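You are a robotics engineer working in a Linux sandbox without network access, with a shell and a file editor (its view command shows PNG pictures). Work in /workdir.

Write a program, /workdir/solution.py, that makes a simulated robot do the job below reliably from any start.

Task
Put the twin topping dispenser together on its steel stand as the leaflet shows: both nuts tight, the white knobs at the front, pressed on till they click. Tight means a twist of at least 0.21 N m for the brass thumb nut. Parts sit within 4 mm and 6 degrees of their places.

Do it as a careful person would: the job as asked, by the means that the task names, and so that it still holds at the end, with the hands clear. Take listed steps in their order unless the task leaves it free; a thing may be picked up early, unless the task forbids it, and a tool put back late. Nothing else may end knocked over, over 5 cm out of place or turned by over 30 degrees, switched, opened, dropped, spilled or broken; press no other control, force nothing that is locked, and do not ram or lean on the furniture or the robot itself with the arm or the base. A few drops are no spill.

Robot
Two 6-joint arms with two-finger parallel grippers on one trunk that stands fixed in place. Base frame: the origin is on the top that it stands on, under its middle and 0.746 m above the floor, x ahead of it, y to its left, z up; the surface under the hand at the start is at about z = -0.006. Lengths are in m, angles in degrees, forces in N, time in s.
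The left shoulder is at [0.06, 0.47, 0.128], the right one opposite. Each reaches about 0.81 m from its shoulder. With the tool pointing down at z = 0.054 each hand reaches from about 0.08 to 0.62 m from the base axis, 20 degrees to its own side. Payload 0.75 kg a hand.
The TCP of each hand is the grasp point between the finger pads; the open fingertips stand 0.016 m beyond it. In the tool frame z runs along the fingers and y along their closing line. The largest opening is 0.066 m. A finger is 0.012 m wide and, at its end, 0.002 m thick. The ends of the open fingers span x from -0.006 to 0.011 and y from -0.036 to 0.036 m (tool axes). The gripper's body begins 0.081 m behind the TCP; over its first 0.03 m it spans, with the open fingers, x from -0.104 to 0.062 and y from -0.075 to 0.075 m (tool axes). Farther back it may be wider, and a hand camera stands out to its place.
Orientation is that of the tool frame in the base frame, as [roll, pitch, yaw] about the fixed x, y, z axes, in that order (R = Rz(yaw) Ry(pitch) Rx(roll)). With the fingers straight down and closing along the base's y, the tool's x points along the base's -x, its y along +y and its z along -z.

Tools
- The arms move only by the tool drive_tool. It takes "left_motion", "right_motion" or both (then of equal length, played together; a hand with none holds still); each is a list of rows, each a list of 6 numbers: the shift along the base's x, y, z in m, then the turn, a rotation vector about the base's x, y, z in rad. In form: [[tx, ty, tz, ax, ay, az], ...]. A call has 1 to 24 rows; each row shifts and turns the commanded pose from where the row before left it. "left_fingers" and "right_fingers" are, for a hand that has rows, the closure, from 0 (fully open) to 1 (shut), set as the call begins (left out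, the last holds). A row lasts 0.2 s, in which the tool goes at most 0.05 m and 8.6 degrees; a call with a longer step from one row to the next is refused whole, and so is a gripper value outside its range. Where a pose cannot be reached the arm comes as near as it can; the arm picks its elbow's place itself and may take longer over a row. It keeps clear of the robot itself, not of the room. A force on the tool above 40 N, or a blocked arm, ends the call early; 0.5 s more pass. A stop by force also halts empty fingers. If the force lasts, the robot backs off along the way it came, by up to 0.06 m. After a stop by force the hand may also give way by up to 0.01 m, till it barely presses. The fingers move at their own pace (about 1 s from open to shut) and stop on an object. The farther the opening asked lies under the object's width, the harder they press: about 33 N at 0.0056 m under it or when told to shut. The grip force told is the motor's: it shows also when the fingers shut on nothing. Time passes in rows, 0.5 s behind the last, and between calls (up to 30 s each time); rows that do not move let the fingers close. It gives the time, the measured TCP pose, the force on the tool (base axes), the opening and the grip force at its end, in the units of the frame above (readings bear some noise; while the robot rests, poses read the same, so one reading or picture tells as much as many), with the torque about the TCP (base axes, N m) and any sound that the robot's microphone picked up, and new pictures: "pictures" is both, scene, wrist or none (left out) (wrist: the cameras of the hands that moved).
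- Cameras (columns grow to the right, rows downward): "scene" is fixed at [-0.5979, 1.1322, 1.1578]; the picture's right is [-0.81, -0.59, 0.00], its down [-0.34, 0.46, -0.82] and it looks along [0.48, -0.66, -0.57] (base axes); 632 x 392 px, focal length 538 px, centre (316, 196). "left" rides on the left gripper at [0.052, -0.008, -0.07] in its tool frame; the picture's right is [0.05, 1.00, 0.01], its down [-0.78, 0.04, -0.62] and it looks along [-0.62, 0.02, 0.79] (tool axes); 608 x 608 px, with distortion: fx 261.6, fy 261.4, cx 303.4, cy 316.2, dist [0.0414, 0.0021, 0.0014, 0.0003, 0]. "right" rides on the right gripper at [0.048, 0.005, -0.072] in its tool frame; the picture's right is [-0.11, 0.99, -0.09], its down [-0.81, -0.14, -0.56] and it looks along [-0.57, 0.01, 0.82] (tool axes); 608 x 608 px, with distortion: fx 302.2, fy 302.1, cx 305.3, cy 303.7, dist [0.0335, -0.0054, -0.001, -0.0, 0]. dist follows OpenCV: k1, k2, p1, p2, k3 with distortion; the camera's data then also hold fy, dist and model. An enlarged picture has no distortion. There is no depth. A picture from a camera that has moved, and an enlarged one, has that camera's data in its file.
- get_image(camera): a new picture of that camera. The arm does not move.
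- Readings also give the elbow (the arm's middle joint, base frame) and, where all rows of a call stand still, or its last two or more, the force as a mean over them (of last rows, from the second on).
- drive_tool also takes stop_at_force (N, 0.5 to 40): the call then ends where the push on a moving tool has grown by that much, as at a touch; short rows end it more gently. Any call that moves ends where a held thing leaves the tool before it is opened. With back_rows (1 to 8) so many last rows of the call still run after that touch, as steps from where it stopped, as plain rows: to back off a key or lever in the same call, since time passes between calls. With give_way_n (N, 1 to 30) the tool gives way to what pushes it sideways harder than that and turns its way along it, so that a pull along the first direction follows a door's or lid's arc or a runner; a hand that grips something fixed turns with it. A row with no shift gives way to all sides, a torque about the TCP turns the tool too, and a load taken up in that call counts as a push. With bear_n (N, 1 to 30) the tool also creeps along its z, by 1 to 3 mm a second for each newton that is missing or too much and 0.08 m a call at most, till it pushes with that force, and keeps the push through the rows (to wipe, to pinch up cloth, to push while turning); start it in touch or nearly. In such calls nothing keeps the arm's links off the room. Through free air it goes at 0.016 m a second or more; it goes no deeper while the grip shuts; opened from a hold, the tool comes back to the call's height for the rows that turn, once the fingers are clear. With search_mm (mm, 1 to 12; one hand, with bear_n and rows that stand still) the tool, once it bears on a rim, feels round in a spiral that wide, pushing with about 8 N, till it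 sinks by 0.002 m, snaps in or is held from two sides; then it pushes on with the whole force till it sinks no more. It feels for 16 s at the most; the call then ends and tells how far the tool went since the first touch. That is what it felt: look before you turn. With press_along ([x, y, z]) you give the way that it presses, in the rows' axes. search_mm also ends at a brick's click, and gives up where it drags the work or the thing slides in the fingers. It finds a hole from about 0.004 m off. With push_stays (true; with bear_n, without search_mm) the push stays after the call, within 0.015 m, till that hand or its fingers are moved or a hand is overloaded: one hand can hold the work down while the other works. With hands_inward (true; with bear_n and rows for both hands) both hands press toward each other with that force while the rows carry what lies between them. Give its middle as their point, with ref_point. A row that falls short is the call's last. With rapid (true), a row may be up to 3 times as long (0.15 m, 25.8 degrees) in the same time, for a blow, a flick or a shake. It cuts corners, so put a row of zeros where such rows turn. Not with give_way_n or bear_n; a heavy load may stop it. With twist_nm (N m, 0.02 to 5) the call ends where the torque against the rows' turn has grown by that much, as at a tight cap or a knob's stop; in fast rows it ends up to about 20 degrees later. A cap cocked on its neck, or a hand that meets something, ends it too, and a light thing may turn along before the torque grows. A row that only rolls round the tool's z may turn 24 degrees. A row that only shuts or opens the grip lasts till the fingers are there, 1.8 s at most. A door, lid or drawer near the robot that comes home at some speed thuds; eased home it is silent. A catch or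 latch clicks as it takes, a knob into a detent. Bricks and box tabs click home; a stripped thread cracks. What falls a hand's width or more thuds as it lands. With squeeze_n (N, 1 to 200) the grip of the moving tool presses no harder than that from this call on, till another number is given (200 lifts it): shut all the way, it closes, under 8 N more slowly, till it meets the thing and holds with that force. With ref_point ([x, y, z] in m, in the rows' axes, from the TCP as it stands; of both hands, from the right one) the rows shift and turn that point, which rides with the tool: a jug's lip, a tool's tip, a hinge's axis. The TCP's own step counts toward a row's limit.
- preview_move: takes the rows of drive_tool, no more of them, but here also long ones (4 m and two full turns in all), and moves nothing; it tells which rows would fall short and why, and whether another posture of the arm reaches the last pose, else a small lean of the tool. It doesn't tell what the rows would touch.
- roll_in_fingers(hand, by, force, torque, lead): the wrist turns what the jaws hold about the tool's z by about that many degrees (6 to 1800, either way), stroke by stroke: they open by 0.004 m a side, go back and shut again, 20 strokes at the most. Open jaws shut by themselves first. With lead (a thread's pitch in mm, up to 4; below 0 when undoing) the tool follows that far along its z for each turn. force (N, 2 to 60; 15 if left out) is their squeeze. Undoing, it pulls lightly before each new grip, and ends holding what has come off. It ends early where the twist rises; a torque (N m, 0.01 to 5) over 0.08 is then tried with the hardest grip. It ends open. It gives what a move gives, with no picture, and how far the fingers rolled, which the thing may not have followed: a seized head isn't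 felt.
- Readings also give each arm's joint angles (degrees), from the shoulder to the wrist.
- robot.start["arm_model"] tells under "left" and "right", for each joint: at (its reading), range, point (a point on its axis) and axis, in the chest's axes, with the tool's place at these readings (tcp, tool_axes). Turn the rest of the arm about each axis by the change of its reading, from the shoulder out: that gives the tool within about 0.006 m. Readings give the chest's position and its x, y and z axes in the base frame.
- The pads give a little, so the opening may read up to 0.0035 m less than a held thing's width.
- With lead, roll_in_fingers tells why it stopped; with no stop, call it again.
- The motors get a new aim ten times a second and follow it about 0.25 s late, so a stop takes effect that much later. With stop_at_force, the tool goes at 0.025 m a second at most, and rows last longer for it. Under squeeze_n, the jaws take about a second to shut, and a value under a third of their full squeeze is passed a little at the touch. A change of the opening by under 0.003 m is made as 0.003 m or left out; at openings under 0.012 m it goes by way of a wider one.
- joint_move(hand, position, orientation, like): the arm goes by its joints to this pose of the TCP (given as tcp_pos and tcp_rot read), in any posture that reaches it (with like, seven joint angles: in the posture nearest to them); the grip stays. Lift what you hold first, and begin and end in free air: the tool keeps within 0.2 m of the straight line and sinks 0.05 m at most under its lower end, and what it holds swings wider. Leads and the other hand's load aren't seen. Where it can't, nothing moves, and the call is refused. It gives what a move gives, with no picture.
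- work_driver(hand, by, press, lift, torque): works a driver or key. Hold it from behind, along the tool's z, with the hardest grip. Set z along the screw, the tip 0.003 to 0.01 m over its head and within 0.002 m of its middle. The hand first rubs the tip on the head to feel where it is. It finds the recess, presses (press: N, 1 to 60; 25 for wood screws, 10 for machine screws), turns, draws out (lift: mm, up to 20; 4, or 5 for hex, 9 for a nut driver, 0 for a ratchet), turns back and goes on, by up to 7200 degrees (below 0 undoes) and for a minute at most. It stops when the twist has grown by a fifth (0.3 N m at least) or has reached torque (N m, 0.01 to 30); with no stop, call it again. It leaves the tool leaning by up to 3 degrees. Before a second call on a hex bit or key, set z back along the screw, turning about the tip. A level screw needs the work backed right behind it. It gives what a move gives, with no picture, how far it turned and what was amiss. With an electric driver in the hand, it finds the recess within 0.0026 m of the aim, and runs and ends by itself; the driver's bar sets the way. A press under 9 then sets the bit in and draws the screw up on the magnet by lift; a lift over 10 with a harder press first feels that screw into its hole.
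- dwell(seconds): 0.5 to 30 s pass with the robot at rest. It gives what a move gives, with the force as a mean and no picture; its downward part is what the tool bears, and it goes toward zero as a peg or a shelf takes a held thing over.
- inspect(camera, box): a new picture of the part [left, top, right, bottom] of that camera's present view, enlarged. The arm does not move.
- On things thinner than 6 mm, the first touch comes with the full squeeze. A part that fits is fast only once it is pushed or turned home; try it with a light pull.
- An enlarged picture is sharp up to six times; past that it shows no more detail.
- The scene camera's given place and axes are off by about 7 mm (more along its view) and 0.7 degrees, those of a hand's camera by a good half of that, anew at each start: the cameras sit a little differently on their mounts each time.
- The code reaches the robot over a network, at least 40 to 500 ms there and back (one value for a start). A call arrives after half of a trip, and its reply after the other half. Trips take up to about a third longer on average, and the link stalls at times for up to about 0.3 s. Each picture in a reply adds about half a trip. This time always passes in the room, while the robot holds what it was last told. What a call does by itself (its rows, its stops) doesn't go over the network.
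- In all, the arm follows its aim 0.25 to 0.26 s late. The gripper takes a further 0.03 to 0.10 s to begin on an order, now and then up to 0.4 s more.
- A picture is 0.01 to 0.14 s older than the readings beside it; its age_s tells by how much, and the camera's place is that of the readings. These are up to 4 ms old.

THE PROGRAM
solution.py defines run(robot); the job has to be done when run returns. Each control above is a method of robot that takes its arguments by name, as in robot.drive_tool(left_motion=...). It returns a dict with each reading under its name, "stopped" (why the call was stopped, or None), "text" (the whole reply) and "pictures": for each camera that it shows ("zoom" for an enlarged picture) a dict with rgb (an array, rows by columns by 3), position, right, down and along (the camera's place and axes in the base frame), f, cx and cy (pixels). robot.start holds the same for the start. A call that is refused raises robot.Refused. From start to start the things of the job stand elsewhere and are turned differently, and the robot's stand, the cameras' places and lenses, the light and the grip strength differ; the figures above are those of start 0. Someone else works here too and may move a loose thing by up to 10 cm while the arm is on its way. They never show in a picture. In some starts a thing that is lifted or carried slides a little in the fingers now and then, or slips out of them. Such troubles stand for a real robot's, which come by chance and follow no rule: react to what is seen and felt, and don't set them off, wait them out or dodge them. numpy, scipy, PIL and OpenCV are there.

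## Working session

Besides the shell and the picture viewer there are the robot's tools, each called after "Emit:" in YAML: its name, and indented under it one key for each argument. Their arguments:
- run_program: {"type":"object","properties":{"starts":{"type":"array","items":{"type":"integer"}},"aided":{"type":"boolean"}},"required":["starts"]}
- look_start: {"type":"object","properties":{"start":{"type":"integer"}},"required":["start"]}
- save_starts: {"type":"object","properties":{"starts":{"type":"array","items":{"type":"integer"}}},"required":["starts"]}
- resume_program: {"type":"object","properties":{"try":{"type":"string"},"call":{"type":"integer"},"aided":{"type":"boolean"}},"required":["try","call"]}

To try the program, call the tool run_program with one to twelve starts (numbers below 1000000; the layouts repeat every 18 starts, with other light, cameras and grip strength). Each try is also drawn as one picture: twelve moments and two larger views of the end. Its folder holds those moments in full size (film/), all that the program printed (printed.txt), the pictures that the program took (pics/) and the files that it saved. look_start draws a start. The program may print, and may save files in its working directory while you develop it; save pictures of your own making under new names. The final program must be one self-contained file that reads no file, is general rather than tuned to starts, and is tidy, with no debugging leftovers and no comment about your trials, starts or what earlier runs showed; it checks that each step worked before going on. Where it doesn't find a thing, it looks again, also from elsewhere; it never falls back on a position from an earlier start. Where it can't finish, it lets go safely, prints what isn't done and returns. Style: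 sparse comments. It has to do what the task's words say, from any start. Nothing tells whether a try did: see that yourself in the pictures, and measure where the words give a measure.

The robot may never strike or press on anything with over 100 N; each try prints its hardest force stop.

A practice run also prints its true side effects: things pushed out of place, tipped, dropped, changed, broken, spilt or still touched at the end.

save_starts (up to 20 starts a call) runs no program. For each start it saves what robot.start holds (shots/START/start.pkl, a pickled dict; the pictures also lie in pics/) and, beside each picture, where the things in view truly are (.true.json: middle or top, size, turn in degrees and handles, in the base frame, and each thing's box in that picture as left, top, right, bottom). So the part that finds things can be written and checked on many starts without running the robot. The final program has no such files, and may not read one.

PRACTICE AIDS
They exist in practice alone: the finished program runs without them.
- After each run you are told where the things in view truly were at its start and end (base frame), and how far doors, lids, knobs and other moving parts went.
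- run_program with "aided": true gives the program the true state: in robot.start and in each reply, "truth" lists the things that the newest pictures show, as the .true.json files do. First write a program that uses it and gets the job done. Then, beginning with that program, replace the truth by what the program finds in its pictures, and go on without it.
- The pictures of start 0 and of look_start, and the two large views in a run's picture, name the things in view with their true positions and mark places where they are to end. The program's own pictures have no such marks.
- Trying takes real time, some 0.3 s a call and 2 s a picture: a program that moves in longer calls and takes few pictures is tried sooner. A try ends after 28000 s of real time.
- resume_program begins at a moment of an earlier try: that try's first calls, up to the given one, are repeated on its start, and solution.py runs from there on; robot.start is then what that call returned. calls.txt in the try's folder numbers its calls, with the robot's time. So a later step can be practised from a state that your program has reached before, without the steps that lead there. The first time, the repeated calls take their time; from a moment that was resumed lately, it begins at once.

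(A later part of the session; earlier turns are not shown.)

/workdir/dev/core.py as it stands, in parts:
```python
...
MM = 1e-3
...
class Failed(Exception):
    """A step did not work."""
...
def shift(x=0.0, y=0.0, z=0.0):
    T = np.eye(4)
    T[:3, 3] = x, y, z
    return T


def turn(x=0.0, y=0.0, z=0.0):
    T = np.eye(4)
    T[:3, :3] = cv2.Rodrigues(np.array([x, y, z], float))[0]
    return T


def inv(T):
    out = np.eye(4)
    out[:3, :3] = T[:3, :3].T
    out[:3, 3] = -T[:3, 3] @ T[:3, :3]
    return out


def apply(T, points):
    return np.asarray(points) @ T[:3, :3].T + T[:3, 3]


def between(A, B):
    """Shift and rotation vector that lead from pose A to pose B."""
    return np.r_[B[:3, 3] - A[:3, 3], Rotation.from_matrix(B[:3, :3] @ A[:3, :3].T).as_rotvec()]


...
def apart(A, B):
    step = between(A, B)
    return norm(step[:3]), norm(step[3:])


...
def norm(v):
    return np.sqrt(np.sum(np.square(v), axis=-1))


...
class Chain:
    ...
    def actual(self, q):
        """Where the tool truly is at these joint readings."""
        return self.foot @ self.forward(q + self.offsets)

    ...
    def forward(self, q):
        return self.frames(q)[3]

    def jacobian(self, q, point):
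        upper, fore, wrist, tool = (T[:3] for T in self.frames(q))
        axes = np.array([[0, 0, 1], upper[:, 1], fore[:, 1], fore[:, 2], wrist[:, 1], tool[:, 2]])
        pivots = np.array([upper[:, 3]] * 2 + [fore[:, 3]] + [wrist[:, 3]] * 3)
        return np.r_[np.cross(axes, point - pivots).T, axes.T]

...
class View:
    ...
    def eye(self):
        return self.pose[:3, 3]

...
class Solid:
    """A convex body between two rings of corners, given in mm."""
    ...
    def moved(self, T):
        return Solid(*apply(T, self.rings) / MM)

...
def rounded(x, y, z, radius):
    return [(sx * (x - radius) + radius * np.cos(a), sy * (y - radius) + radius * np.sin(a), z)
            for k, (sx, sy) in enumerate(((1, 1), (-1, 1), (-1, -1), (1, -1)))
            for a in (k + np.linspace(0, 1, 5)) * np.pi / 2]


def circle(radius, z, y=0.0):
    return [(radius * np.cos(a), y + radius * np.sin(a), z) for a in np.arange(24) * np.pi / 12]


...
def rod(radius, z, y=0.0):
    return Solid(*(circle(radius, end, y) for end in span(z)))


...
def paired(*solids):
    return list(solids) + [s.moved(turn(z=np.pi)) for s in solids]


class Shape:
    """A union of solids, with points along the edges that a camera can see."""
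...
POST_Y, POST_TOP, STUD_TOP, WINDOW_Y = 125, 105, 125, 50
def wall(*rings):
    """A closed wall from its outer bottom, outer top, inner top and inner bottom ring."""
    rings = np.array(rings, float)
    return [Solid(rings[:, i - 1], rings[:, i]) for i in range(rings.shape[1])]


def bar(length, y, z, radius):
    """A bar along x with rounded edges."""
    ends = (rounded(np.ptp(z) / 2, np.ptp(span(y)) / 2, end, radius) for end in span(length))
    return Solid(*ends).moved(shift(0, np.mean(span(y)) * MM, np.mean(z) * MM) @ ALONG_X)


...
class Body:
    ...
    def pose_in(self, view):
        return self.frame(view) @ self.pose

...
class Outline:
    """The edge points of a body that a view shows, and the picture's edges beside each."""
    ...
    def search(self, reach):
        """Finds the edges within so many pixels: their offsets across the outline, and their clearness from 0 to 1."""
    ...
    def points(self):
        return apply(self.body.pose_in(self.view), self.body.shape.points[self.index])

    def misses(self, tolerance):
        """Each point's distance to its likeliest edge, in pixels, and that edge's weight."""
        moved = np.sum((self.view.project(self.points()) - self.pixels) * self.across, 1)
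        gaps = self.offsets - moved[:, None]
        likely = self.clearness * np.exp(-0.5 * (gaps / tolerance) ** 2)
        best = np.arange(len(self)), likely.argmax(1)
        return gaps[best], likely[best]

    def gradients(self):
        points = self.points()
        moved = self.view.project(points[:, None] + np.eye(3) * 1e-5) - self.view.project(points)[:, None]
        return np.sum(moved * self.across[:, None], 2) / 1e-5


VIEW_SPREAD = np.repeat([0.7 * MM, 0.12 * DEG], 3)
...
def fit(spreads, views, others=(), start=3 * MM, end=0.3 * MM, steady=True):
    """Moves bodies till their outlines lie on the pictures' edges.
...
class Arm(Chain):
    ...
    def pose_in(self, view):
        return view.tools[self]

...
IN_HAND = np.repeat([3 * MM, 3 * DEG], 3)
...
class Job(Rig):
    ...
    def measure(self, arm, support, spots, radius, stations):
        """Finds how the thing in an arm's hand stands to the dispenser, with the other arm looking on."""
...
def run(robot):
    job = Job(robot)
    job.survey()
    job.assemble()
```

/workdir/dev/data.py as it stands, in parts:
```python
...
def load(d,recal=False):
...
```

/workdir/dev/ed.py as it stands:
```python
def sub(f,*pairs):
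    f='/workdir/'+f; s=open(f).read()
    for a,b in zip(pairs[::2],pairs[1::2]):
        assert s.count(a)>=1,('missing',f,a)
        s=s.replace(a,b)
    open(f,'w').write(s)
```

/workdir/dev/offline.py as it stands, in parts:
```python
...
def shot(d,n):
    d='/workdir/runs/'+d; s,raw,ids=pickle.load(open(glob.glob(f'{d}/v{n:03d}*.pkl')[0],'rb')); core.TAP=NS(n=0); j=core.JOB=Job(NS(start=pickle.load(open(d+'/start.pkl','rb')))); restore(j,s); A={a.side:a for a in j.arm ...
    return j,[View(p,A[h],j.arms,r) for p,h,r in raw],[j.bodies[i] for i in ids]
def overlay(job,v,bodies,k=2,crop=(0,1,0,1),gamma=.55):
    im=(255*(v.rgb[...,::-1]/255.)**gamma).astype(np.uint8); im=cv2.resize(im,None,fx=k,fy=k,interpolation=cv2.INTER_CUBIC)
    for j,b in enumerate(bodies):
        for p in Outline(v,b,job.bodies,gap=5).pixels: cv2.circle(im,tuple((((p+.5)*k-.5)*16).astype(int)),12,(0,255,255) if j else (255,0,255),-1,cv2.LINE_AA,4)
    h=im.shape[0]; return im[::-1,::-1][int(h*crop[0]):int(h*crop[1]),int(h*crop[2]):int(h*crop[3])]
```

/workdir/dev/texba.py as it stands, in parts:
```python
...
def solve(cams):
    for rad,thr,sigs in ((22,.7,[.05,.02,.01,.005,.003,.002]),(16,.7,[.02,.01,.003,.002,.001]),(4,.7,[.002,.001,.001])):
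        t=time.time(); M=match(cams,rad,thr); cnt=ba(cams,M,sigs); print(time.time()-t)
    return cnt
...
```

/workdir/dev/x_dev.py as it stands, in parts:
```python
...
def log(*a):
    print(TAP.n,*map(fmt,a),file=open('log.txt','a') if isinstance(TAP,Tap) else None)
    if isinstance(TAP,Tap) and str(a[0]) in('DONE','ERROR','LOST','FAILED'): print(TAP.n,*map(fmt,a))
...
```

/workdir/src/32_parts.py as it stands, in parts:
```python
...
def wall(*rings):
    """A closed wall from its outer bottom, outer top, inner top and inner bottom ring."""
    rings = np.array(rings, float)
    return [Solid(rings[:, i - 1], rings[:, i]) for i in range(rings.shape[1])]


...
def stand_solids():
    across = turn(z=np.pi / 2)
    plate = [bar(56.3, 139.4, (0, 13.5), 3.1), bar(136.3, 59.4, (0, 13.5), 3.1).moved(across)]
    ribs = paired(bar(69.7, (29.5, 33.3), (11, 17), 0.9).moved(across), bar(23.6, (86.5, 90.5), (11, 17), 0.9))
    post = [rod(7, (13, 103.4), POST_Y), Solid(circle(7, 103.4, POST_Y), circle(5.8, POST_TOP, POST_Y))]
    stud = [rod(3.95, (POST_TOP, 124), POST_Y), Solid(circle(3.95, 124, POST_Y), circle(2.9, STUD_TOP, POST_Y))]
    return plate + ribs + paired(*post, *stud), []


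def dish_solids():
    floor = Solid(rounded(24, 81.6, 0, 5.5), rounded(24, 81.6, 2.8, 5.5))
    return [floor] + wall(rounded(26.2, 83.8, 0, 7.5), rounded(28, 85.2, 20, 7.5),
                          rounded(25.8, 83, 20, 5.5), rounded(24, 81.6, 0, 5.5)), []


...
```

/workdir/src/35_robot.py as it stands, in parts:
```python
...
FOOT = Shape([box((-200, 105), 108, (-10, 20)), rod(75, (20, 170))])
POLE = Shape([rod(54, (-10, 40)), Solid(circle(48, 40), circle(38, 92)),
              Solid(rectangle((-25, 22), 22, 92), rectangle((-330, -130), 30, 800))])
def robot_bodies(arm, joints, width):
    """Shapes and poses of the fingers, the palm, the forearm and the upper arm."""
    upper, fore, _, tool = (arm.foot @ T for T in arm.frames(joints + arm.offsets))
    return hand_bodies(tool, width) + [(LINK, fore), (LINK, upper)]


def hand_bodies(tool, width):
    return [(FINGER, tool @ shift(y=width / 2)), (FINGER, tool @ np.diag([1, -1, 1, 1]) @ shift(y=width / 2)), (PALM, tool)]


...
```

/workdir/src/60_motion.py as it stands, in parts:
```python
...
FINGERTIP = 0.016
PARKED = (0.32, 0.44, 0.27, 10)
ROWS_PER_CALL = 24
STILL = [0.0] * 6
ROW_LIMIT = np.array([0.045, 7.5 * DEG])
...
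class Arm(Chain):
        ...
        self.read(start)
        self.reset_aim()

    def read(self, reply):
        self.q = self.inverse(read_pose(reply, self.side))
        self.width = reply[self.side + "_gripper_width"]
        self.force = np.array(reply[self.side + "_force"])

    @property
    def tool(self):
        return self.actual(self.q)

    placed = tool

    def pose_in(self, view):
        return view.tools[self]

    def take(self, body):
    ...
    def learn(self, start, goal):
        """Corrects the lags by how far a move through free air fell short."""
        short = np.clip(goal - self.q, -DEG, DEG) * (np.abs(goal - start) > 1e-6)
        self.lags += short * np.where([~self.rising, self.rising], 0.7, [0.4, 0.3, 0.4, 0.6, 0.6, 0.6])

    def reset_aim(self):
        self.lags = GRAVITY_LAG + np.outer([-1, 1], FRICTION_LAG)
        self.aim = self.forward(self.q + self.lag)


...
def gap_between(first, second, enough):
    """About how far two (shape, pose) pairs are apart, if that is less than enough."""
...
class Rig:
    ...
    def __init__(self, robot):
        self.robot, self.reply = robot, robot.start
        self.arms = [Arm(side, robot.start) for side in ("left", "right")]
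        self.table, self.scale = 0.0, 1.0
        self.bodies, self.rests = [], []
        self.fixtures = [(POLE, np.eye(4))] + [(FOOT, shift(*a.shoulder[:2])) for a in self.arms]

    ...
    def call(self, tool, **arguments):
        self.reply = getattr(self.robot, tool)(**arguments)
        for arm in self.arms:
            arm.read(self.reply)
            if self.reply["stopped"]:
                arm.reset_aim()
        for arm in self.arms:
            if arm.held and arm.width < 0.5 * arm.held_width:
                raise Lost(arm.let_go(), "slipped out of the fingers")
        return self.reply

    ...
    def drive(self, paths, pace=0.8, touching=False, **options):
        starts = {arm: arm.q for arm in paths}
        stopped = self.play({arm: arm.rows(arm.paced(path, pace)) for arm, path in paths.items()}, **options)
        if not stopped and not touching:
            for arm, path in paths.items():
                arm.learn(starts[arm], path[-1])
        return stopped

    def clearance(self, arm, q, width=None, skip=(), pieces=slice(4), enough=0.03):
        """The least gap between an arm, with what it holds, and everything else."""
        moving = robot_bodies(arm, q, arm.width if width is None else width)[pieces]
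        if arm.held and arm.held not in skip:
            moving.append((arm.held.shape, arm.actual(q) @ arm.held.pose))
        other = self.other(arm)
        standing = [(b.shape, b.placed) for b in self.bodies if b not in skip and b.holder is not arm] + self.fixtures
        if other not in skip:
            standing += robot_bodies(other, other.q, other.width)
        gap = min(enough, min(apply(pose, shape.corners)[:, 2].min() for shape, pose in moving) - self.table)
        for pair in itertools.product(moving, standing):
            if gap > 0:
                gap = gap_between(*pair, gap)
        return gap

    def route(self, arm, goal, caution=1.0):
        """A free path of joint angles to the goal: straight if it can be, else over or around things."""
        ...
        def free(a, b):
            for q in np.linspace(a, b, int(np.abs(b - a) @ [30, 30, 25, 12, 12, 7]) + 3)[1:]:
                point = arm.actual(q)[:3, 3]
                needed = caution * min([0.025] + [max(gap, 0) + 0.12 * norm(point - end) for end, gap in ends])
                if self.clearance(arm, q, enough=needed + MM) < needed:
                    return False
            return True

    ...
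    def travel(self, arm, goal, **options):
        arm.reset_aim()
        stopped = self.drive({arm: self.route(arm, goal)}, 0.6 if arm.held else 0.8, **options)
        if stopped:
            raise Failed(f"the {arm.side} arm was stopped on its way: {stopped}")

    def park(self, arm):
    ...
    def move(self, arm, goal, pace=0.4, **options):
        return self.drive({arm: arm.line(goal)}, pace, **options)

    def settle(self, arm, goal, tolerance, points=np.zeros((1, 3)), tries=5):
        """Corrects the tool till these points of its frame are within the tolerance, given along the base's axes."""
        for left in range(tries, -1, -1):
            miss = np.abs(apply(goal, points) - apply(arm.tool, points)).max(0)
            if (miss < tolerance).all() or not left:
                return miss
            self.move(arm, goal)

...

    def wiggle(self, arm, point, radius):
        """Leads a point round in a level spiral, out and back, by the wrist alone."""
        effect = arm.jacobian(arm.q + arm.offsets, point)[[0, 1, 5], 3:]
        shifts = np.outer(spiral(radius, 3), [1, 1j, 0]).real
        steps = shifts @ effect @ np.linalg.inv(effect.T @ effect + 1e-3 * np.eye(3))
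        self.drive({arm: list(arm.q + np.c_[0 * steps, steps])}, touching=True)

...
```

View /tmp/m.png

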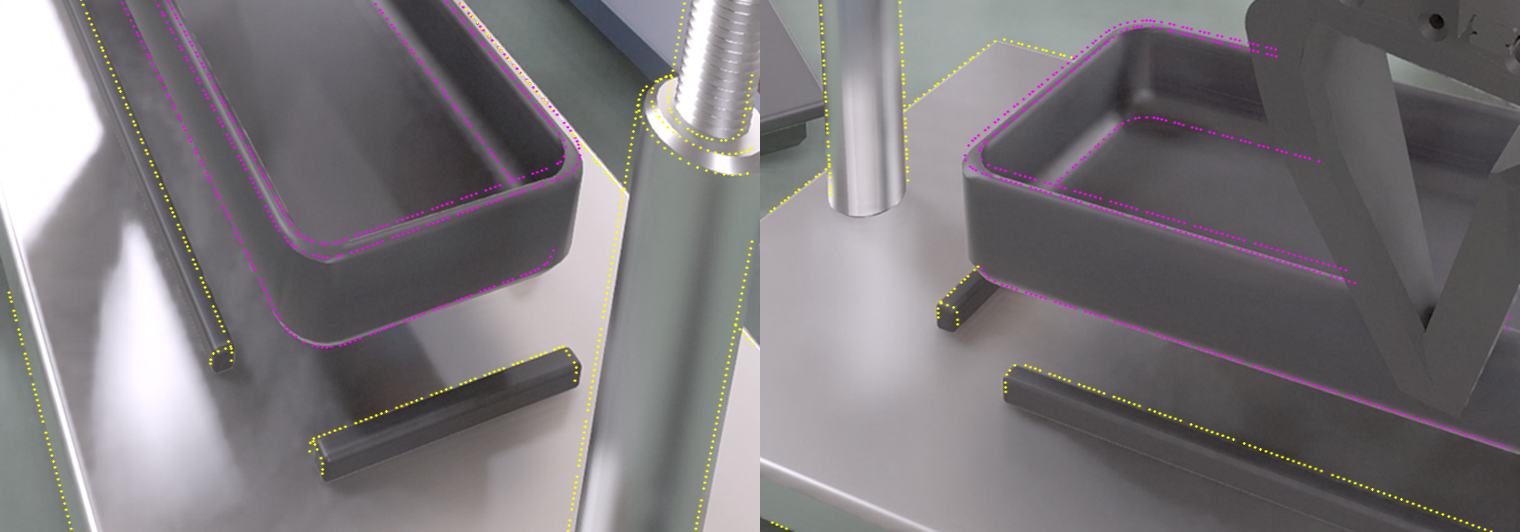

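```bash
cd /workdir; sed -n 1,30p src/30_shapes.py; sed -n 103,116p src/30_shapes.py; sed -n 46,93p dev/shapefit.py | cut -c1-240
```

```text
# ---------------------------------------------------------------- shapes

class Solid:
    """A convex body between two rings of corners, given in mm."""

    def __init__(self, low, high):
        self.rings = np.array([low, high], float) * MM

    def moved(self, T):
        return Solid(*apply(T, self.rings) / MM)

    def planes(self):
        """Outward planes: the sides, then the two ends."""
        low, high = self.rings
        normals = np.r_[np.cross(np.roll(high, -1, 0) - low, high - np.roll(low, -1, 0)),
                        np.cross(self.rings, np.roll(self.rings, -1, 1)).sum(1)]
        normals /= norm(normals)[:, None]
        corners = self.rings.reshape(-1, 3)
        normals *= np.sign(np.sum(normals * (np.r_[low, self.rings[:, 0]] - corners.mean(0)), 1))[:, None]
        return np.c_[normals, -(corners @ normals.T).max(0)]

    def edges(self):
        """Start, end and the normals of the two faces of each edge."""
        low, high = self.rings
        normals = self.planes()[:, :3]
        sides = normals[:-2]
        ends = [(ring, np.roll(ring, -1, 0), sides, np.tile(n, (len(ring), 1))) for ring, n in zip(self.rings, normals[-2:])]
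        return np.concatenate([np.stack(e, 1) for e in ends + [(low, high, sides, np.roll(sides, 1, 0))]])



    def hides(self, eye, points):
        """For each point and solid, whether the solid lies on the line of sight."""
        far = points @ self.planes[:, :3].T + self.planes[:, 3] + 0.08 * MM
        near = self.planes[:, :3] @ eye + self.planes[:, 3] + 0.08 * MM
        fall = near - far
        crossing = near / np.where(np.abs(fall) < 1e-12, 1e-12, fall)
        enters = np.maximum.reduceat(np.where(fall >= 0, crossing, 0), self.starts, axis=1)
        leaves = np.minimum.reduceat(np.where(fall < 0, crossing, 1), self.starts, axis=1)
        return np.maximum(enters, 0) < np.minimum(leaves, 1)

    def facing(self, eye):
        front = np.sum(self.normals * (eye - self.points), 2) > 0
        return np.flatnonzero(np.where(self.smooth, front[0] != front[1], front.any(0)))
P={k:{**P0[k],**{a:b for a,b in P.get(k,{}).items() if a in P0[k]}} for k in P0}
def mk(k,s,p=None): return Shape(*globals()[k](NS(**(p or P[k]))),scale=s,spacing=.8e-3)
def draw(v,bodies,others=(),size=608,rot=True,crop=True):
    im=(255*(v.rgb[...,::-1]/255.)**.7).astype(np.uint8); px=np.concatenate([Outline(v,b,others,gap=2.5).pixels for b in bodies])
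    if crop and len(px): c=(px.min(0)+px.max(0))/2; r=np.ptp(px,axis=0).max()*.55+8
    else: c=v.size/2; r=v.size[0]/2
    k=size/(2*r)*(-1 if rot else 1); im=cv2.warpAffine(im,np.array([[k,0,size/2-k*c[0]],[0,k,size/2-k*c[1]]]),(size,size),flags=cv2.INTER_CUBIC)
    for p in (px-c)*k+size/2: cv2.circle(im,tuple((p*16).astype(int)),10,(0,0,255),-1,cv2.LINE_AA,4)
    return im
def fit_shape(k,bodies,views,others,s,dof,fixed=(),tols=(3,3,2,2,1.4,1.4,1,1,.7,.7,.6,.6,.5,.5,.4,.4,.3,.3,.25,.25)):
    p=P[k]; names=[n for n in p if n not in fixed]; n=len(names)
    for tol in tols:
        sh=mk(k,s); dE=np.array([(mk(k,s,{**p,a:p[a]+.01}).edges-sh.edges)[:,:2]/.01 for a in names])
        for b in bodies: b.shape=sh
        N=n+6*len(bodies); H=np.diag(np.r_[[3. if tol<.65 else 1e9]*n,np.tile(np.where(dof,1e4,1e16),len(bodies))]); g=np.zeros(N); ws=[]
        for v in views:
            for bi,b in enumerate(bodies):
                if hasattr(b,'views') and v not in b.views: continue
                o=Outline(v,b,others)
                if len(o)<40 or o.pixel_size>.9e-3*(1 if sh.radius<.08 else 1.3): continue
                t=max(tol*MM/o.pixel_size,.8); o.search(int(2.5*t)+2); m,w=o.misses(t); G=o.gradients(); X=o.points(); T=b.pose_in(v); Fr=b.frame(v)[:3,:3]
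                e=dE[:,sh.which[o.index]]; u=sh.share[o.index][:,None]; dX=(e[:,:,0]*(1-u)+e[:,:,1]*u)@T[:3,:3].T
                J=np.zeros((len(o),N)); J[:,:n]=np.einsum('pnk,nk->np',dX,G); J[:,n+6*bi:n+6*bi+6]=np.c_[G@Fr,np.cross(X-T[:3,3],G)@Fr]
                W=w/t**2; C=np.c_[G,np.cross(X-v.eye,G)]; A=np.linalg.inv(C.T*W@C+np.diag((VIEW_SPREAD/2)**-2)); B=J.T*W@C
                H+=J.T*W@J-B@A@B.T; g+=J.T@(W*m)-B@A@(C.T@(W*m)); ws.append(w.mean())
                if tol<1: v.pose=stepped(v.pose,-.5*A@(C.T@(W*m)))
        d=np.linalg.solve(H,g)
        for a,x in zip(names,d): p[a]+=x
        for bi,b in enumerate(bodies): b.pose=stepped(b.pose,d[n+6*bi:n+6*bi+6])
    print(k,len(ws),round(np.mean(ws),2),' '.join(f'{a}={p[a]:.2f}' for a in p),[(b.pose[:3,3]*1e3).round(1) for b in bodies])
    json.dump(P,open(F,'w'))
if __name__=='__main__':
    from data0 import *; from plot import grid
    s=1.076; T=json.load(open('/workdir/shots/0/pics/000_scene.true.json'))['things'][:-1]+[dict(name='stand',centre=[.359,-.047],yaw=-85)]; B=[]
    for t in T:
        k=t['name'].split()[-1]; z={'bridge':11.3,'wheel':20.25*s,'knob':23.6}.get(k,0)*MM+TZ
        pose=shift(.0035)@shift(*t['centre'][:2],z)@turn(z=(t['yaw']+90)*DEG)
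        if k=='wheel': pose=pose@shift(.0107)
        if k=='knob': pose=pose@turn(z=np.pi*int(os.environ.get('KF',0)))
        B.append(Body(k,mk(k,s),pose))
    ims=[]
    for k in sys.argv[1:]:
        bs=[b for b in B if b.kind==k]
        for v in V+Z: v.pose=v.tools[v.arm]@v.arm.mount
        fit_shape(k,bs,V+Z,B,s,[1,1,k in('bridge','wheel','knob'),0,0,k!='nut'])
        best=sorted([(len(Outline(v,b,B)),i,j) for i,v in enumerate(V+Z) for j,b in enumerate(bs)])[::-1]
        ims+=[draw((V+Z)[i],[bs[j]],B,450) for _,i,j in best[:6:2]]
    grid(ims,3)
```

```bash
cd /workdir; python3 - <<'E'
import json,glob,numpy as np,collections
D=collections.defaultdict(list)
for f in glob.glob('shots/*/pics/000_scene.true.json'):
    T=json.load(open(f))['things']; b=[t for t in T if t['name'].endswith('bridge')]
    if not b: continue
    s=max(b[0]['size'])/.28
    for t in T: D[t['name']].append(np.array(t['size'])/s*1e3)
for k,v in D.items():
    if len(v)>5: print(k,np.mean(v,0).round(1))
E
cat > dev/shapefit2.py <<'E'
import sys; sys.path.insert(0,'/workdir/dev')
from offline import *
def stand(p):
    across = turn(z=np.pi / 2)
    plate = [bar(p.x-p.e, p.y, (0, p.t), p.e), bar(p.y-p.e, p.x, (0, p.t), p.e).moved(across)]
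    ribs = paired(bar(p.ry, (p.rx0, p.rx1), (p.r0, p.rz), p.re).moved(across), bar(p.sx, (p.sy0, p.sy1), (p.r0, p.rz), p.re))
    post = [rod(7, (p.t-.5, 103.4), POST_Y), Solid(circle(7, 103.4, POST_Y), circle(5.8, POST_TOP, POST_Y))]
    stud = [rod(3.95, (POST_TOP, 124), POST_Y), Solid(circle(3.95, 124, POST_Y), circle(2.9, STUD_TOP, POST_Y))]
    return plate + ribs + paired(*post, *stud), []
def dish(p):
    foot=[(p.f-p.f*np.sin(a),p.f-p.f*np.cos(a)) for a in np.linspace(0,np.pi/2,5)]
    rim=[(p.w/2-p.w/2*np.cos(a),p.h-p.v+p.v*np.sin(a)) for a in np.linspace(0,np.pi,11)]
    rings=[rounded(p.x-i,p.y-i,z,p.r-i) for i,z in foot+rim]
    return [Solid(*(rounded(p.x-p.w+.01,p.y-p.w+.01,z,p.r-p.w) for z in (0.01,p.t)))]+wall(*rings),[]
P=dict(stand=dict(x=60,y=140,t=12,e=2,ry=70,rx0=29.5,rx1=33.5,r0=12,rz=17,re=.9,sx=24,sy0=86.5,sy1=90.5),dish=dict(x=28,y=85,h=18,f=2,w=2.5,v=1.25,r=7.5,t=2.5))
def refit(k,shots,fixed=(),tols=(1,.7,.5,.35,.3,.25)):
    p=P[k]; names=[n for n in p if n not in fixed]; n=len(names)
    mk=lambda s,p: Shape(*globals()[k](NS(**p)),scale=s)
    for tol in tols:
        H=np.eye(n)*30; g=np.zeros(n); ws=[]; C={}
        for job,views,bodies in shots:
            s=job.scale
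            if s not in C:
                sh=mk(s,p); C[s]=sh,np.array([(mk(s,{**p,a:p[a]+.01}).edges-sh.edges)[:,:2]/.01 for a in names])
            sh,dE=C[s]; b=[b for b in bodies if b.kind==k][0]; b.shape=sh
            fit({b:IN_HAND},views,job.bodies,tol*MM*1.5,tol*MM,steady=False)
            for v in views:
                o=Outline(v,b,job.bodies)
                if len(o)<40: continue
                t=max(tol*MM/o.pixel_size,.8); o.search(int(2.5*t)+2); m,w=o.misses(t); G=o.gradients(); X=o.points(); T=b.pose_in(v)
                e=dE[:,sh.which[o.index]]; u=sh.share[o.index][:,None]; dX=(e[:,:,0]*(1-u)+e[:,:,1]*u)@T[:3,:3].T
                J=np.einsum('pnk,nk->np',dX,G); W=w/t**2; Cc=np.c_[G,np.cross(X-v.eye,G)]; A=np.linalg.inv(Cc.T*W@Cc+np.diag((VIEW_SPREAD/4)**-2)); B=J.T*W@Cc
                H+=J.T*W@J-B@A@B.T; g+=J.T@(W*m)-B@A@(Cc.T@(W*m)); ws.append(w.mean())
        for a,x in zip(names,np.linalg.solve(H,g)): p[a]+=x
        print(tol,round(np.mean(ws),2),' '.join(f'{a}={p[a]:.2f}' for a in p))
if __name__=='__main__':
    S=[shot('031_start1',70),shot('031_start3',53),shot('031_start1',85),shot('031_start3',63)]+[shot('031_start6',int(f[-15:-12])) for f in sorted(glob.glob('/workdir/runs/031_start6/v*measure.pkl'))[:1]]
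    refit('dish',S,('v',)); refit('stand',S)
    job,views,bodies=S[1]; fit({b:IN_HAND for b in bodies},views,job.bodies,MM,.25*MM,steady=False)
    cv2.imwrite('/tmp/m.png',np.hstack([overlay(job,views[i],bodies,1.25,(.15,.85,0,1)) for i in (1,3)]))
E
time python3 dev/shapefit2.py
```

```text
spill dish [170.   56.1  20. ]
dispenser bridge [280.   56.1   8.2]
topping chute [56.1 46.1 54.1]
paddle wheel [45.1 40.5 72.1]
topping hopper [ 63.   95.9 125. ]
hopper lid [58.1 97.9 27.9]
brass thumb nut [29.9 29.9 16. ]
paddle knob [34.5 34.5 25.9]
dispenser stand [280.  120.  125.1]
bridge rest [198.7  59.7  12.4]
knob rest [118.5  39.5   9. ]
1 0.66 x=27.99 y=85.04 h=18.03 f=2.12 w=2.62 v=1.25 r=7.70 t=2.69
0.7 0.64 x=28.00 y=85.10 h=18.05 f=2.25 w=2.68 v=1.25 r=7.89 t=2.73
0.5 0.61 x=27.99 y=85.13 h=18.08 f=2.25 w=2.66 v=1.25 r=8.08 t=2.65
0.35 0.57 x=27.97 y=85.13 h=18.10 f=2.22 w=2.62 v=1.25 r=8.16 t=2.60
0.3 0.55 x=27.95 y=85.12 h=18.12 f=2.19 w=2.57 v=1.25 r=8.22 t=2.57
0.25 0.53 x=27.93 y=85.10 h=18.17 f=2.21 w=2.53 v=1.25 r=8.24 t=2.58
1 0.7 x=59.86 y=139.81 t=12.17 e=2.29 ry=69.75 rx0=29.75 rx1=33.68 r0=12.06 rz=17.06 re=0.80 sx=23.89 sy0=86.55 sy1=90.27
0.7 0.68 x=59.84 y=139.67 t=12.37 e=2.70 ry=69.62 rx0=29.83 rx1=33.70 r0=12.06 rz=17.03 re=0.73 sx=23.85 sy0=86.56 sy1=90.22
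0.5 0.67 x=59.83 y=139.60 t=12.52 e=2.96 ry=69.58 rx0=29.80 rx1=33.67 r0=12.33 rz=16.91 re=0.64 sx=23.78 sy0=86.50 sy1=90.27
0.35 0.64 x=59.82 y=139.59 t=12.65 e=3.18 ry=69.57 rx0=29.75 rx1=33.65 r0=12.53 rz=16.80 re=0.52 sx=23.71 sy0=86.46 sy1=90.30
0.3 0.63 x=59.82 y=139.62 t=12.72 e=3.38 ry=69.58 rx0=29.72 rx1=33.64 r0=12.62 rz=16.69 re=0.45 sx=23.64 sy0=86.43 sy1=90.32
0.25 0.61 x=59.85 y=139.67 t=12.73 e=3.54 ry=69.59 rx0=29.69 rx1=33.64 r0=12.61 rz=16.61 re=0.43 sx=23.58 sy0=86.42 sy1=90.33
real	0m41.405s
user	1m15.283s
sys	0m6.564s
```

View /tmp/m.png

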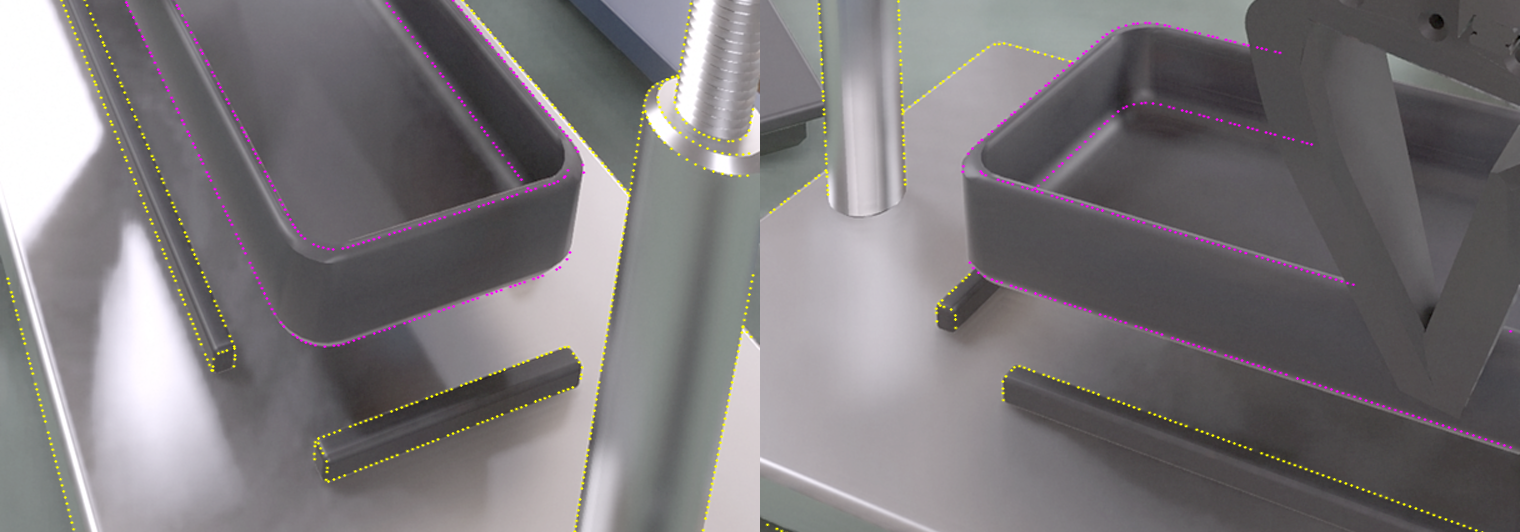

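```bash
cd /workdir; cat > /tmp/a.py <<'E'
import sys; sys.path.insert(0,'/workdir/dev')
import shapefit2
from shapefit2 import *
def dish(p):
    foot=[(p.d+p.f-p.f*np.sin(a),p.f-p.f*np.cos(a)) for a in np.linspace(0,np.pi/2-.1,5)]
    rim=[(p.w/2-p.w/2*np.cos(a),p.h-p.v+p.v*np.sin(a)) for a in np.linspace(0,np.pi,11)]
    rings=[rounded(p.x-i,p.y-i,z,p.r-i) for i,z in foot+rim]
    return [Solid(*(rounded(p.x-p.w-2,p.y-p.w-2,z,p.r-p.w-2) for z in (0.5,p.t)))]+wall(*rings),[]
shapefit2.dish=dish
ims=[]
for f,d in ((2.5,0),(4.5,0),(2.5,1.5)):
    S=[shot('031_start1',70),shot('031_start3',53),shot('031_start1',85),shot('031_start3',63)]+[shot('031_start6',int(f[-15:-12])) for f in sorted(glob.glob('/workdir/runs/031_start6/v*measure.pkl'))[:1]]
    P['dish']=dict(x=28,y=85,h=20,f=f,d=d,w=3,v=1.2,r=8.5,t=3)
    refit('dish',S,('x','y','h','t'),(1.4,1,.7,.5,.4,.3,.25))
    job,views,bodies=S[1]
    ims.append(overlay(job,views[1],bodies[:1],1.4,(.15,.65,.2,.8)))
cv2.imwrite('/tmp/m.png',np.hstack(ims))
E
python3 /tmp/a.py | awk 'NR%7==0'
```

```text
0.25 0.51 x=28.00 y=85.00 h=20.00 f=2.16 d=0.52 w=2.84 v=1.90 r=8.72 t=3.00
0.25 0.49 x=28.00 y=85.00 h=20.00 f=5.09 d=-0.47 w=2.76 v=0.76 r=8.98 t=3.00
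0.25 0.52 x=28.00 y=85.00 h=20.00 f=3.28 d=0.75 w=2.62 v=0.20 r=7.56 t=3.00
```

View /tmp/m.png

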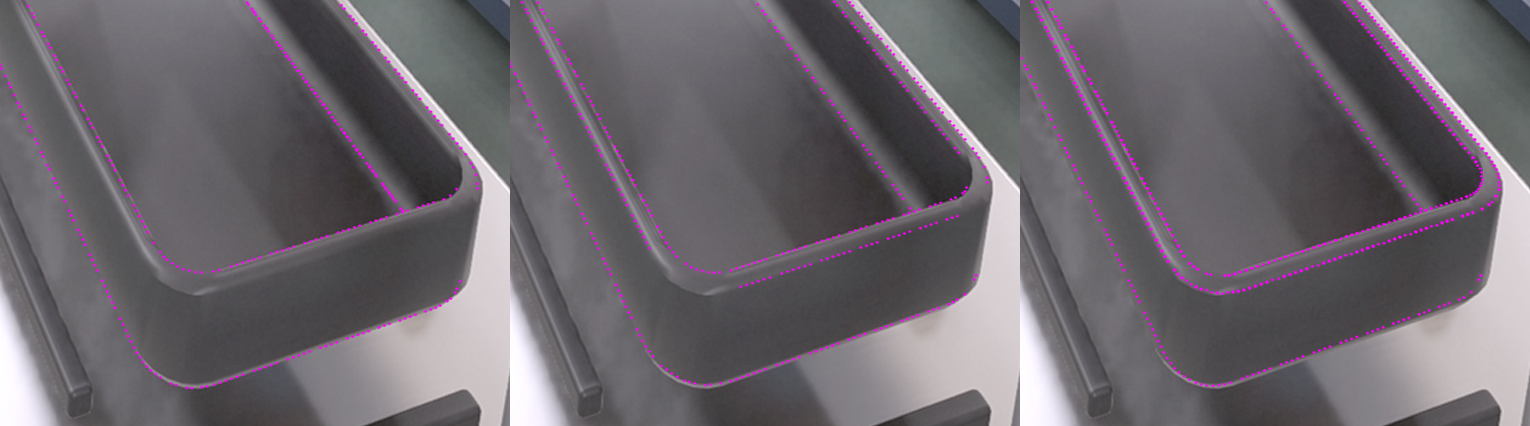

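```bash
cd /workdir; cat dev/ed.py
cat > /tmp/e.py <<'E'
import sys; sys.path.insert(0,'/workdir/dev')
from ed import sub
sub('src/32_parts.py',
'''    plate = [bar(56.3, 139.4, (0, 13.5), 3.1), bar(136.3, 59.4, (0, 13.5), 3.1).moved(across)]
    ribs = paired(bar(69.7, (29.5, 33.3), (11, 17), 0.9).moved(across), bar(23.6, (86.5, 90.5), (11, 17), 0.9))
    post = [rod(7, (13, 103.4), POST_Y),''',
'''    plate = [bar(56.7, 139.6, (0, 12.6), 3.1), bar(136.5, 59.8, (0, 12.6), 3.1).moved(across)]
    ribs = paired(bar(69.6, (29.7, 33.6), (11, 16.8), 0.6).moved(across), bar(23.7, (86.5, 90.3), (11, 16.8), 0.6))
    post = [rod(7, (12, 103.4), POST_Y),''',
'''    floor = Solid(rounded(24, 81.6, 0, 5.5), rounded(24, 81.6, 2.8, 5.5))
    return [floor] + wall(rounded(26.2, 83.8, 0, 7.5), rounded(28, 85.2, 20, 7.5),
                          rounded(25.8, 83, 20, 5.5), rounded(24, 81.6, 0, 5.5)), []''',
'''    def ring(inset, z):
        return rounded(28 - inset, 85 - inset, z, 8.5 - inset)

    foot = [ring(3.2 - 3 * np.sin(angle), 3 - 3 * np.cos(angle)) for angle in np.linspace(0, np.pi / 2, 5)]
    return [Solid(ring(2.3, 0.5), ring(2.3, 3))] + wall(*foot, ring(0.2, 19.8), ring(2.7, 19.8), ring(3.4, 0)), []''',
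'''"""A closed wall from its outer bottom, outer top, inner top and inner bottom ring."""''','''"""A closed wall from the rings along which the corners of its cross section run."""''')
sub('src/35_robot.py','''POLE = Shape(''','''# where the robot will not take a hand
KEEP_OUT = Shape([rod(118, (-10, 94)), rod(62, (94, 140))])
POLE = Shape(''')
sub('src/60_motion.py',
'''    @property
    def lag(self):''',
'''    def correction(self, goal, point, radius):
        """Turns of the shoulder and the wrist that bring a point of the tool frame, and the heading, to the goal's.

        Also tells how far each of them shifts that point, or one at this radius from it.
        """
        here = apply(self.tool, point)
        effect = self.jacobian(self.q + self.offsets, here)[[0, 1, 2, 5]] * np.outer([1, 1, 1, radius], [0, 1, 0, 1, 1, 1])
        miss = np.r_[apply(goal, point) - here, between(self.tool, goal)[5] * radius]
        change = np.linalg.solve(effect.T @ effect + 2e-5 * np.eye(6), effect.T @ miss)
        return change, change * norm(effect.T)

    @property
    def lag(self):''',
'''        self.bodies, self.rests = [], []
''','''        self.bodies, self.rests, self.setbacks = [], [], []
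''',
'''            if arm.held and arm.width < 0.5 * arm.held_width:''',
'''            if arm.held and (arm.width < 0.5 * arm.held_width - 2 * MM or "left the tool" in str(self.reply["stopped"])):''',
'''        if not stopped and not touching:
            for arm, path in paths.items():
                arm.learn(starts[arm], path[-1])
        return stopped
''','''        if stopped and not touching:
            raise Failed(f"an arm was stopped on its way: {stopped}")
        for arm, path in paths.items():
            if f"{arm.side} hand out of reach" in self.reply["text"]:
                arm.reset_aim()
            elif not touching:
                arm.learn(starts[arm], path[-1])
''',
'''    def clearance(self, arm, q, width=None, skip=(), pieces=slice(4), enough=0.03):
        """The least gap between an arm, with what it holds, and everything else."""
        moving = robot_bodies(arm, q, arm.width if width is None else width)[pieces]
''','''    def clearance(self, arm, q, width=None, skip=(), pieces=slice(4), enough=0.03, floor=0.0):
        """The least gap between an arm, with what it holds, and everything else."""
        moving = robot_bodies(arm, q, arm.width if width is None else width)[pieces]
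''',
'''for shape, pose in moving) - self.table)''','''for shape, pose in moving) - self.table - floor)''',
'''                if self.clearance(arm, q, enough=needed + MM) < needed:
''','''                floor = (caution == 1) * min([TRAVEL_FLOOR] + [max(1.2 * norm((point - end)[:2]) - 0.02, 0) for end, _ in ends])
                if self.clearance(arm, q, enough=needed + MM, floor=floor) < needed or arm.kept_out(q, arm.width - 0.012):
''',
'''        stopped = self.drive({arm: self.route(arm, goal)}, 0.6 if arm.held else 0.8, **options)
        if stopped:
            raise Failed(f"the {arm.side} arm was stopped on its way: {stopped}")
''','''        for _ in range(2):
            self.drive({arm: self.route(arm, goal)}, 0.6 if arm.held else 0.8, **options)
            if apart(arm.tool, arm.actual(goal))[0] < 0.02:
                return
        raise Failed(f"the {arm.side} arm does not get where it should")
''',
'''    @property
    def tool(self):''','''    def kept_out(self, q, width):
        zone = KEEP_OUT, shift(*self.shoulder[:2])
        return any(gap_between(piece, zone, MM) < 0 for piece in hand_bodies(self.forward(q), width))

    @property
    def tool(self):''',
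'''ROWS_PER_CALL = 24
''','''TRAVEL_FLOOR = 0.125
ROWS_PER_CALL = 24
''')
s=open('src/60_motion.py').read()
a=s.index('    def settle('); b=s.index('    def wiggle(')
s=s[:a]+'''    def settle(self, arm, goal, tolerance, tries=3):
        """Corrects the whole arm till the hand lies within the tolerance of the goal."""
        points = [(0, 0, FINGERTIP), (0, 0, -0.06)]
        for _ in range(tries):
            if norm(apply(goal, points) - apply(arm.tool, points)).max() > tolerance:
                self.move(arm, goal, 0.2)

    def trim(self, arm, goal, point, radius, across=0.45 * MM, upward=np.inf):
        """Brings a point of the tool frame to the goal's within these tolerances.

        The joints stick and slip, so each is left alone once it is right.
        """
        for left in range(4, -1, -1):
            change, shifts = arm.correction(goal, point, radius)
            off = np.abs(shifts) > np.where(np.arange(6) == 1, upward, across)
            if not off.any() or not left:
                log("trim", 4 - left, shifts[3:], between(goal, arm.tool))
                return
            self.drive({arm: [arm.q + 0.85 * change * off]}, 0.1)

    def reach(self, arm, goal, upward=1.5 * MM):
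        self.settle(arm, goal, 3.5 * MM, 2)
        self.trim(arm, goal, (0, 0, 0.01), 0.02, 0.8 * MM, upward)
        if apart(arm.tool, goal)[0] > 6 * MM:
            raise Failed(f"the {arm.side} hand does not get where it should")

    def dip(self, arm, goal, point, radius):
        """Lowers a point of the tool frame to the goal's, gently and without the elbow, which sticks."""
        self.drive({arm: [arm.q + arm.correction(goal, point, radius)[0]]}, 0.06, touching=True)

'''+s[b:]
open('src/60_motion.py','w').write(s)
E
python3 /tmp/e.py; cat src/20_views.py | sed -n 1,75p
```

```text
def sub(f,*pairs):
    f='/workdir/'+f; s=open(f).read()
    for a,b in zip(pairs[::2],pairs[1::2]):
        assert s.count(a)>=1,('missing',f,a)
        s=s.replace(a,b)
    open(f,'w').write(s)
# ---------------------------------------------------------------- pictures and self-calibration

TOP_X, TOP_Y = (-0.10, 0.76), (-0.64, 0.64)
CELL = 2 * MM


class View:
    """A hand camera's picture, with the state of both arms when it was taken."""

    def __init__(self, picture, arm, arms, reply):
        self.rgb = np.ascontiguousarray(picture["rgb"])
        self.size = np.array(self.rgb.shape[1::-1])
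        self.focal = np.array([picture["f"], picture.get("fy", picture["f"])])
        self.centre = np.array([picture["cx"], picture["cy"]]) - 0.5
        self.dist = np.array(picture.get("dist", np.zeros(5)), float)
        self.arm = arm
        self.joints = {a: a.inverse(read_pose(reply, a.side)) for a in arms}
        self.joints[arm] = arm.inverse(camera_pose(picture) @ inv(arm.bracket))
        self.widths = {a: reply[a.side + "_gripper_width"] for a in arms}
        self.tones = blur(32 * np.sqrt(self.rgb.astype(np.float32) + 20), 0.6)
        self.grain = 1.3 * float(np.median(norm(self.tones[::3, 2::3] - self.tones[::3, :-2:3]))) + 0.5
        self.field = None
        self.place()

    def place(self):
        self.tools = {a: a.actual(q) for a, q in self.joints.items()}
        self.pose = self.tools[self.arm] @ self.arm.mount
        self.fingers = robot_mask(self)
        self.links = [body for a in self.joints
                      for body in robot_bodies(a, self.joints[a], self.widths[a])[3 * (a is self.arm):]]

    def seen_from(self, pose):
        other = copy.copy(self)
        other.pose = pose
        return other

    @property
    def eye(self):
        return self.pose[:3, 3]

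    def project(self, points):
        c = (points - self.eye) @ self.pose[:3, :3]
        depth = np.maximum(c[..., 2], 1e-3)
        x, y = c[..., 0] / depth, c[..., 1] / depth
        k1, k2, p1, p2, _ = self.dist
        r2 = np.minimum(x * x + y * y, 4.5)
        gain = 1 + k1 * r2 + k2 * r2 * r2 + np.clip(2 * (p1 * y + p2 * x), -0.1, 0.1)
        return np.stack([x * gain + p2 * r2, y * gain + p1 * r2], -1) * self.focal + self.centre

    def shows(self, pixels, margin=0):
        return ((pixels >= margin) & (pixels <= self.size - 1 - margin)).all(-1)

    def pixel_size(self, point):
        return max((point - self.eye) @ self.pose[:3, 2], 0.02) / self.focal[0]


def sample(image, pixels):
    pixels = np.clip(pixels, -9999, 9999).astype(np.float32)
    return cv2.remap(image, pixels[..., 0], pixels[..., 1], cv2.INTER_LINEAR, borderMode=cv2.BORDER_REPLICATE)


def blur(image, sigma):
    return cv2.GaussianBlur(image, (0, 0), sigma)


def level_grid(z, cell=CELL, xs=TOP_X, ys=TOP_Y):
    x, y = np.meshgrid(np.arange(*xs, cell), np.arange(*ys, cell), indexing="ij")
    return np.stack([x, y, np.full_like(x, z)], -1)


def top_texture(view, table):
    """The table's faint pattern as seen from above, and where this view shows it."""
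    grid = level_grid(table)
    pixels = view.project(grid)
    height, distance = view.eye[2] - table, norm(grid - view.eye)
```

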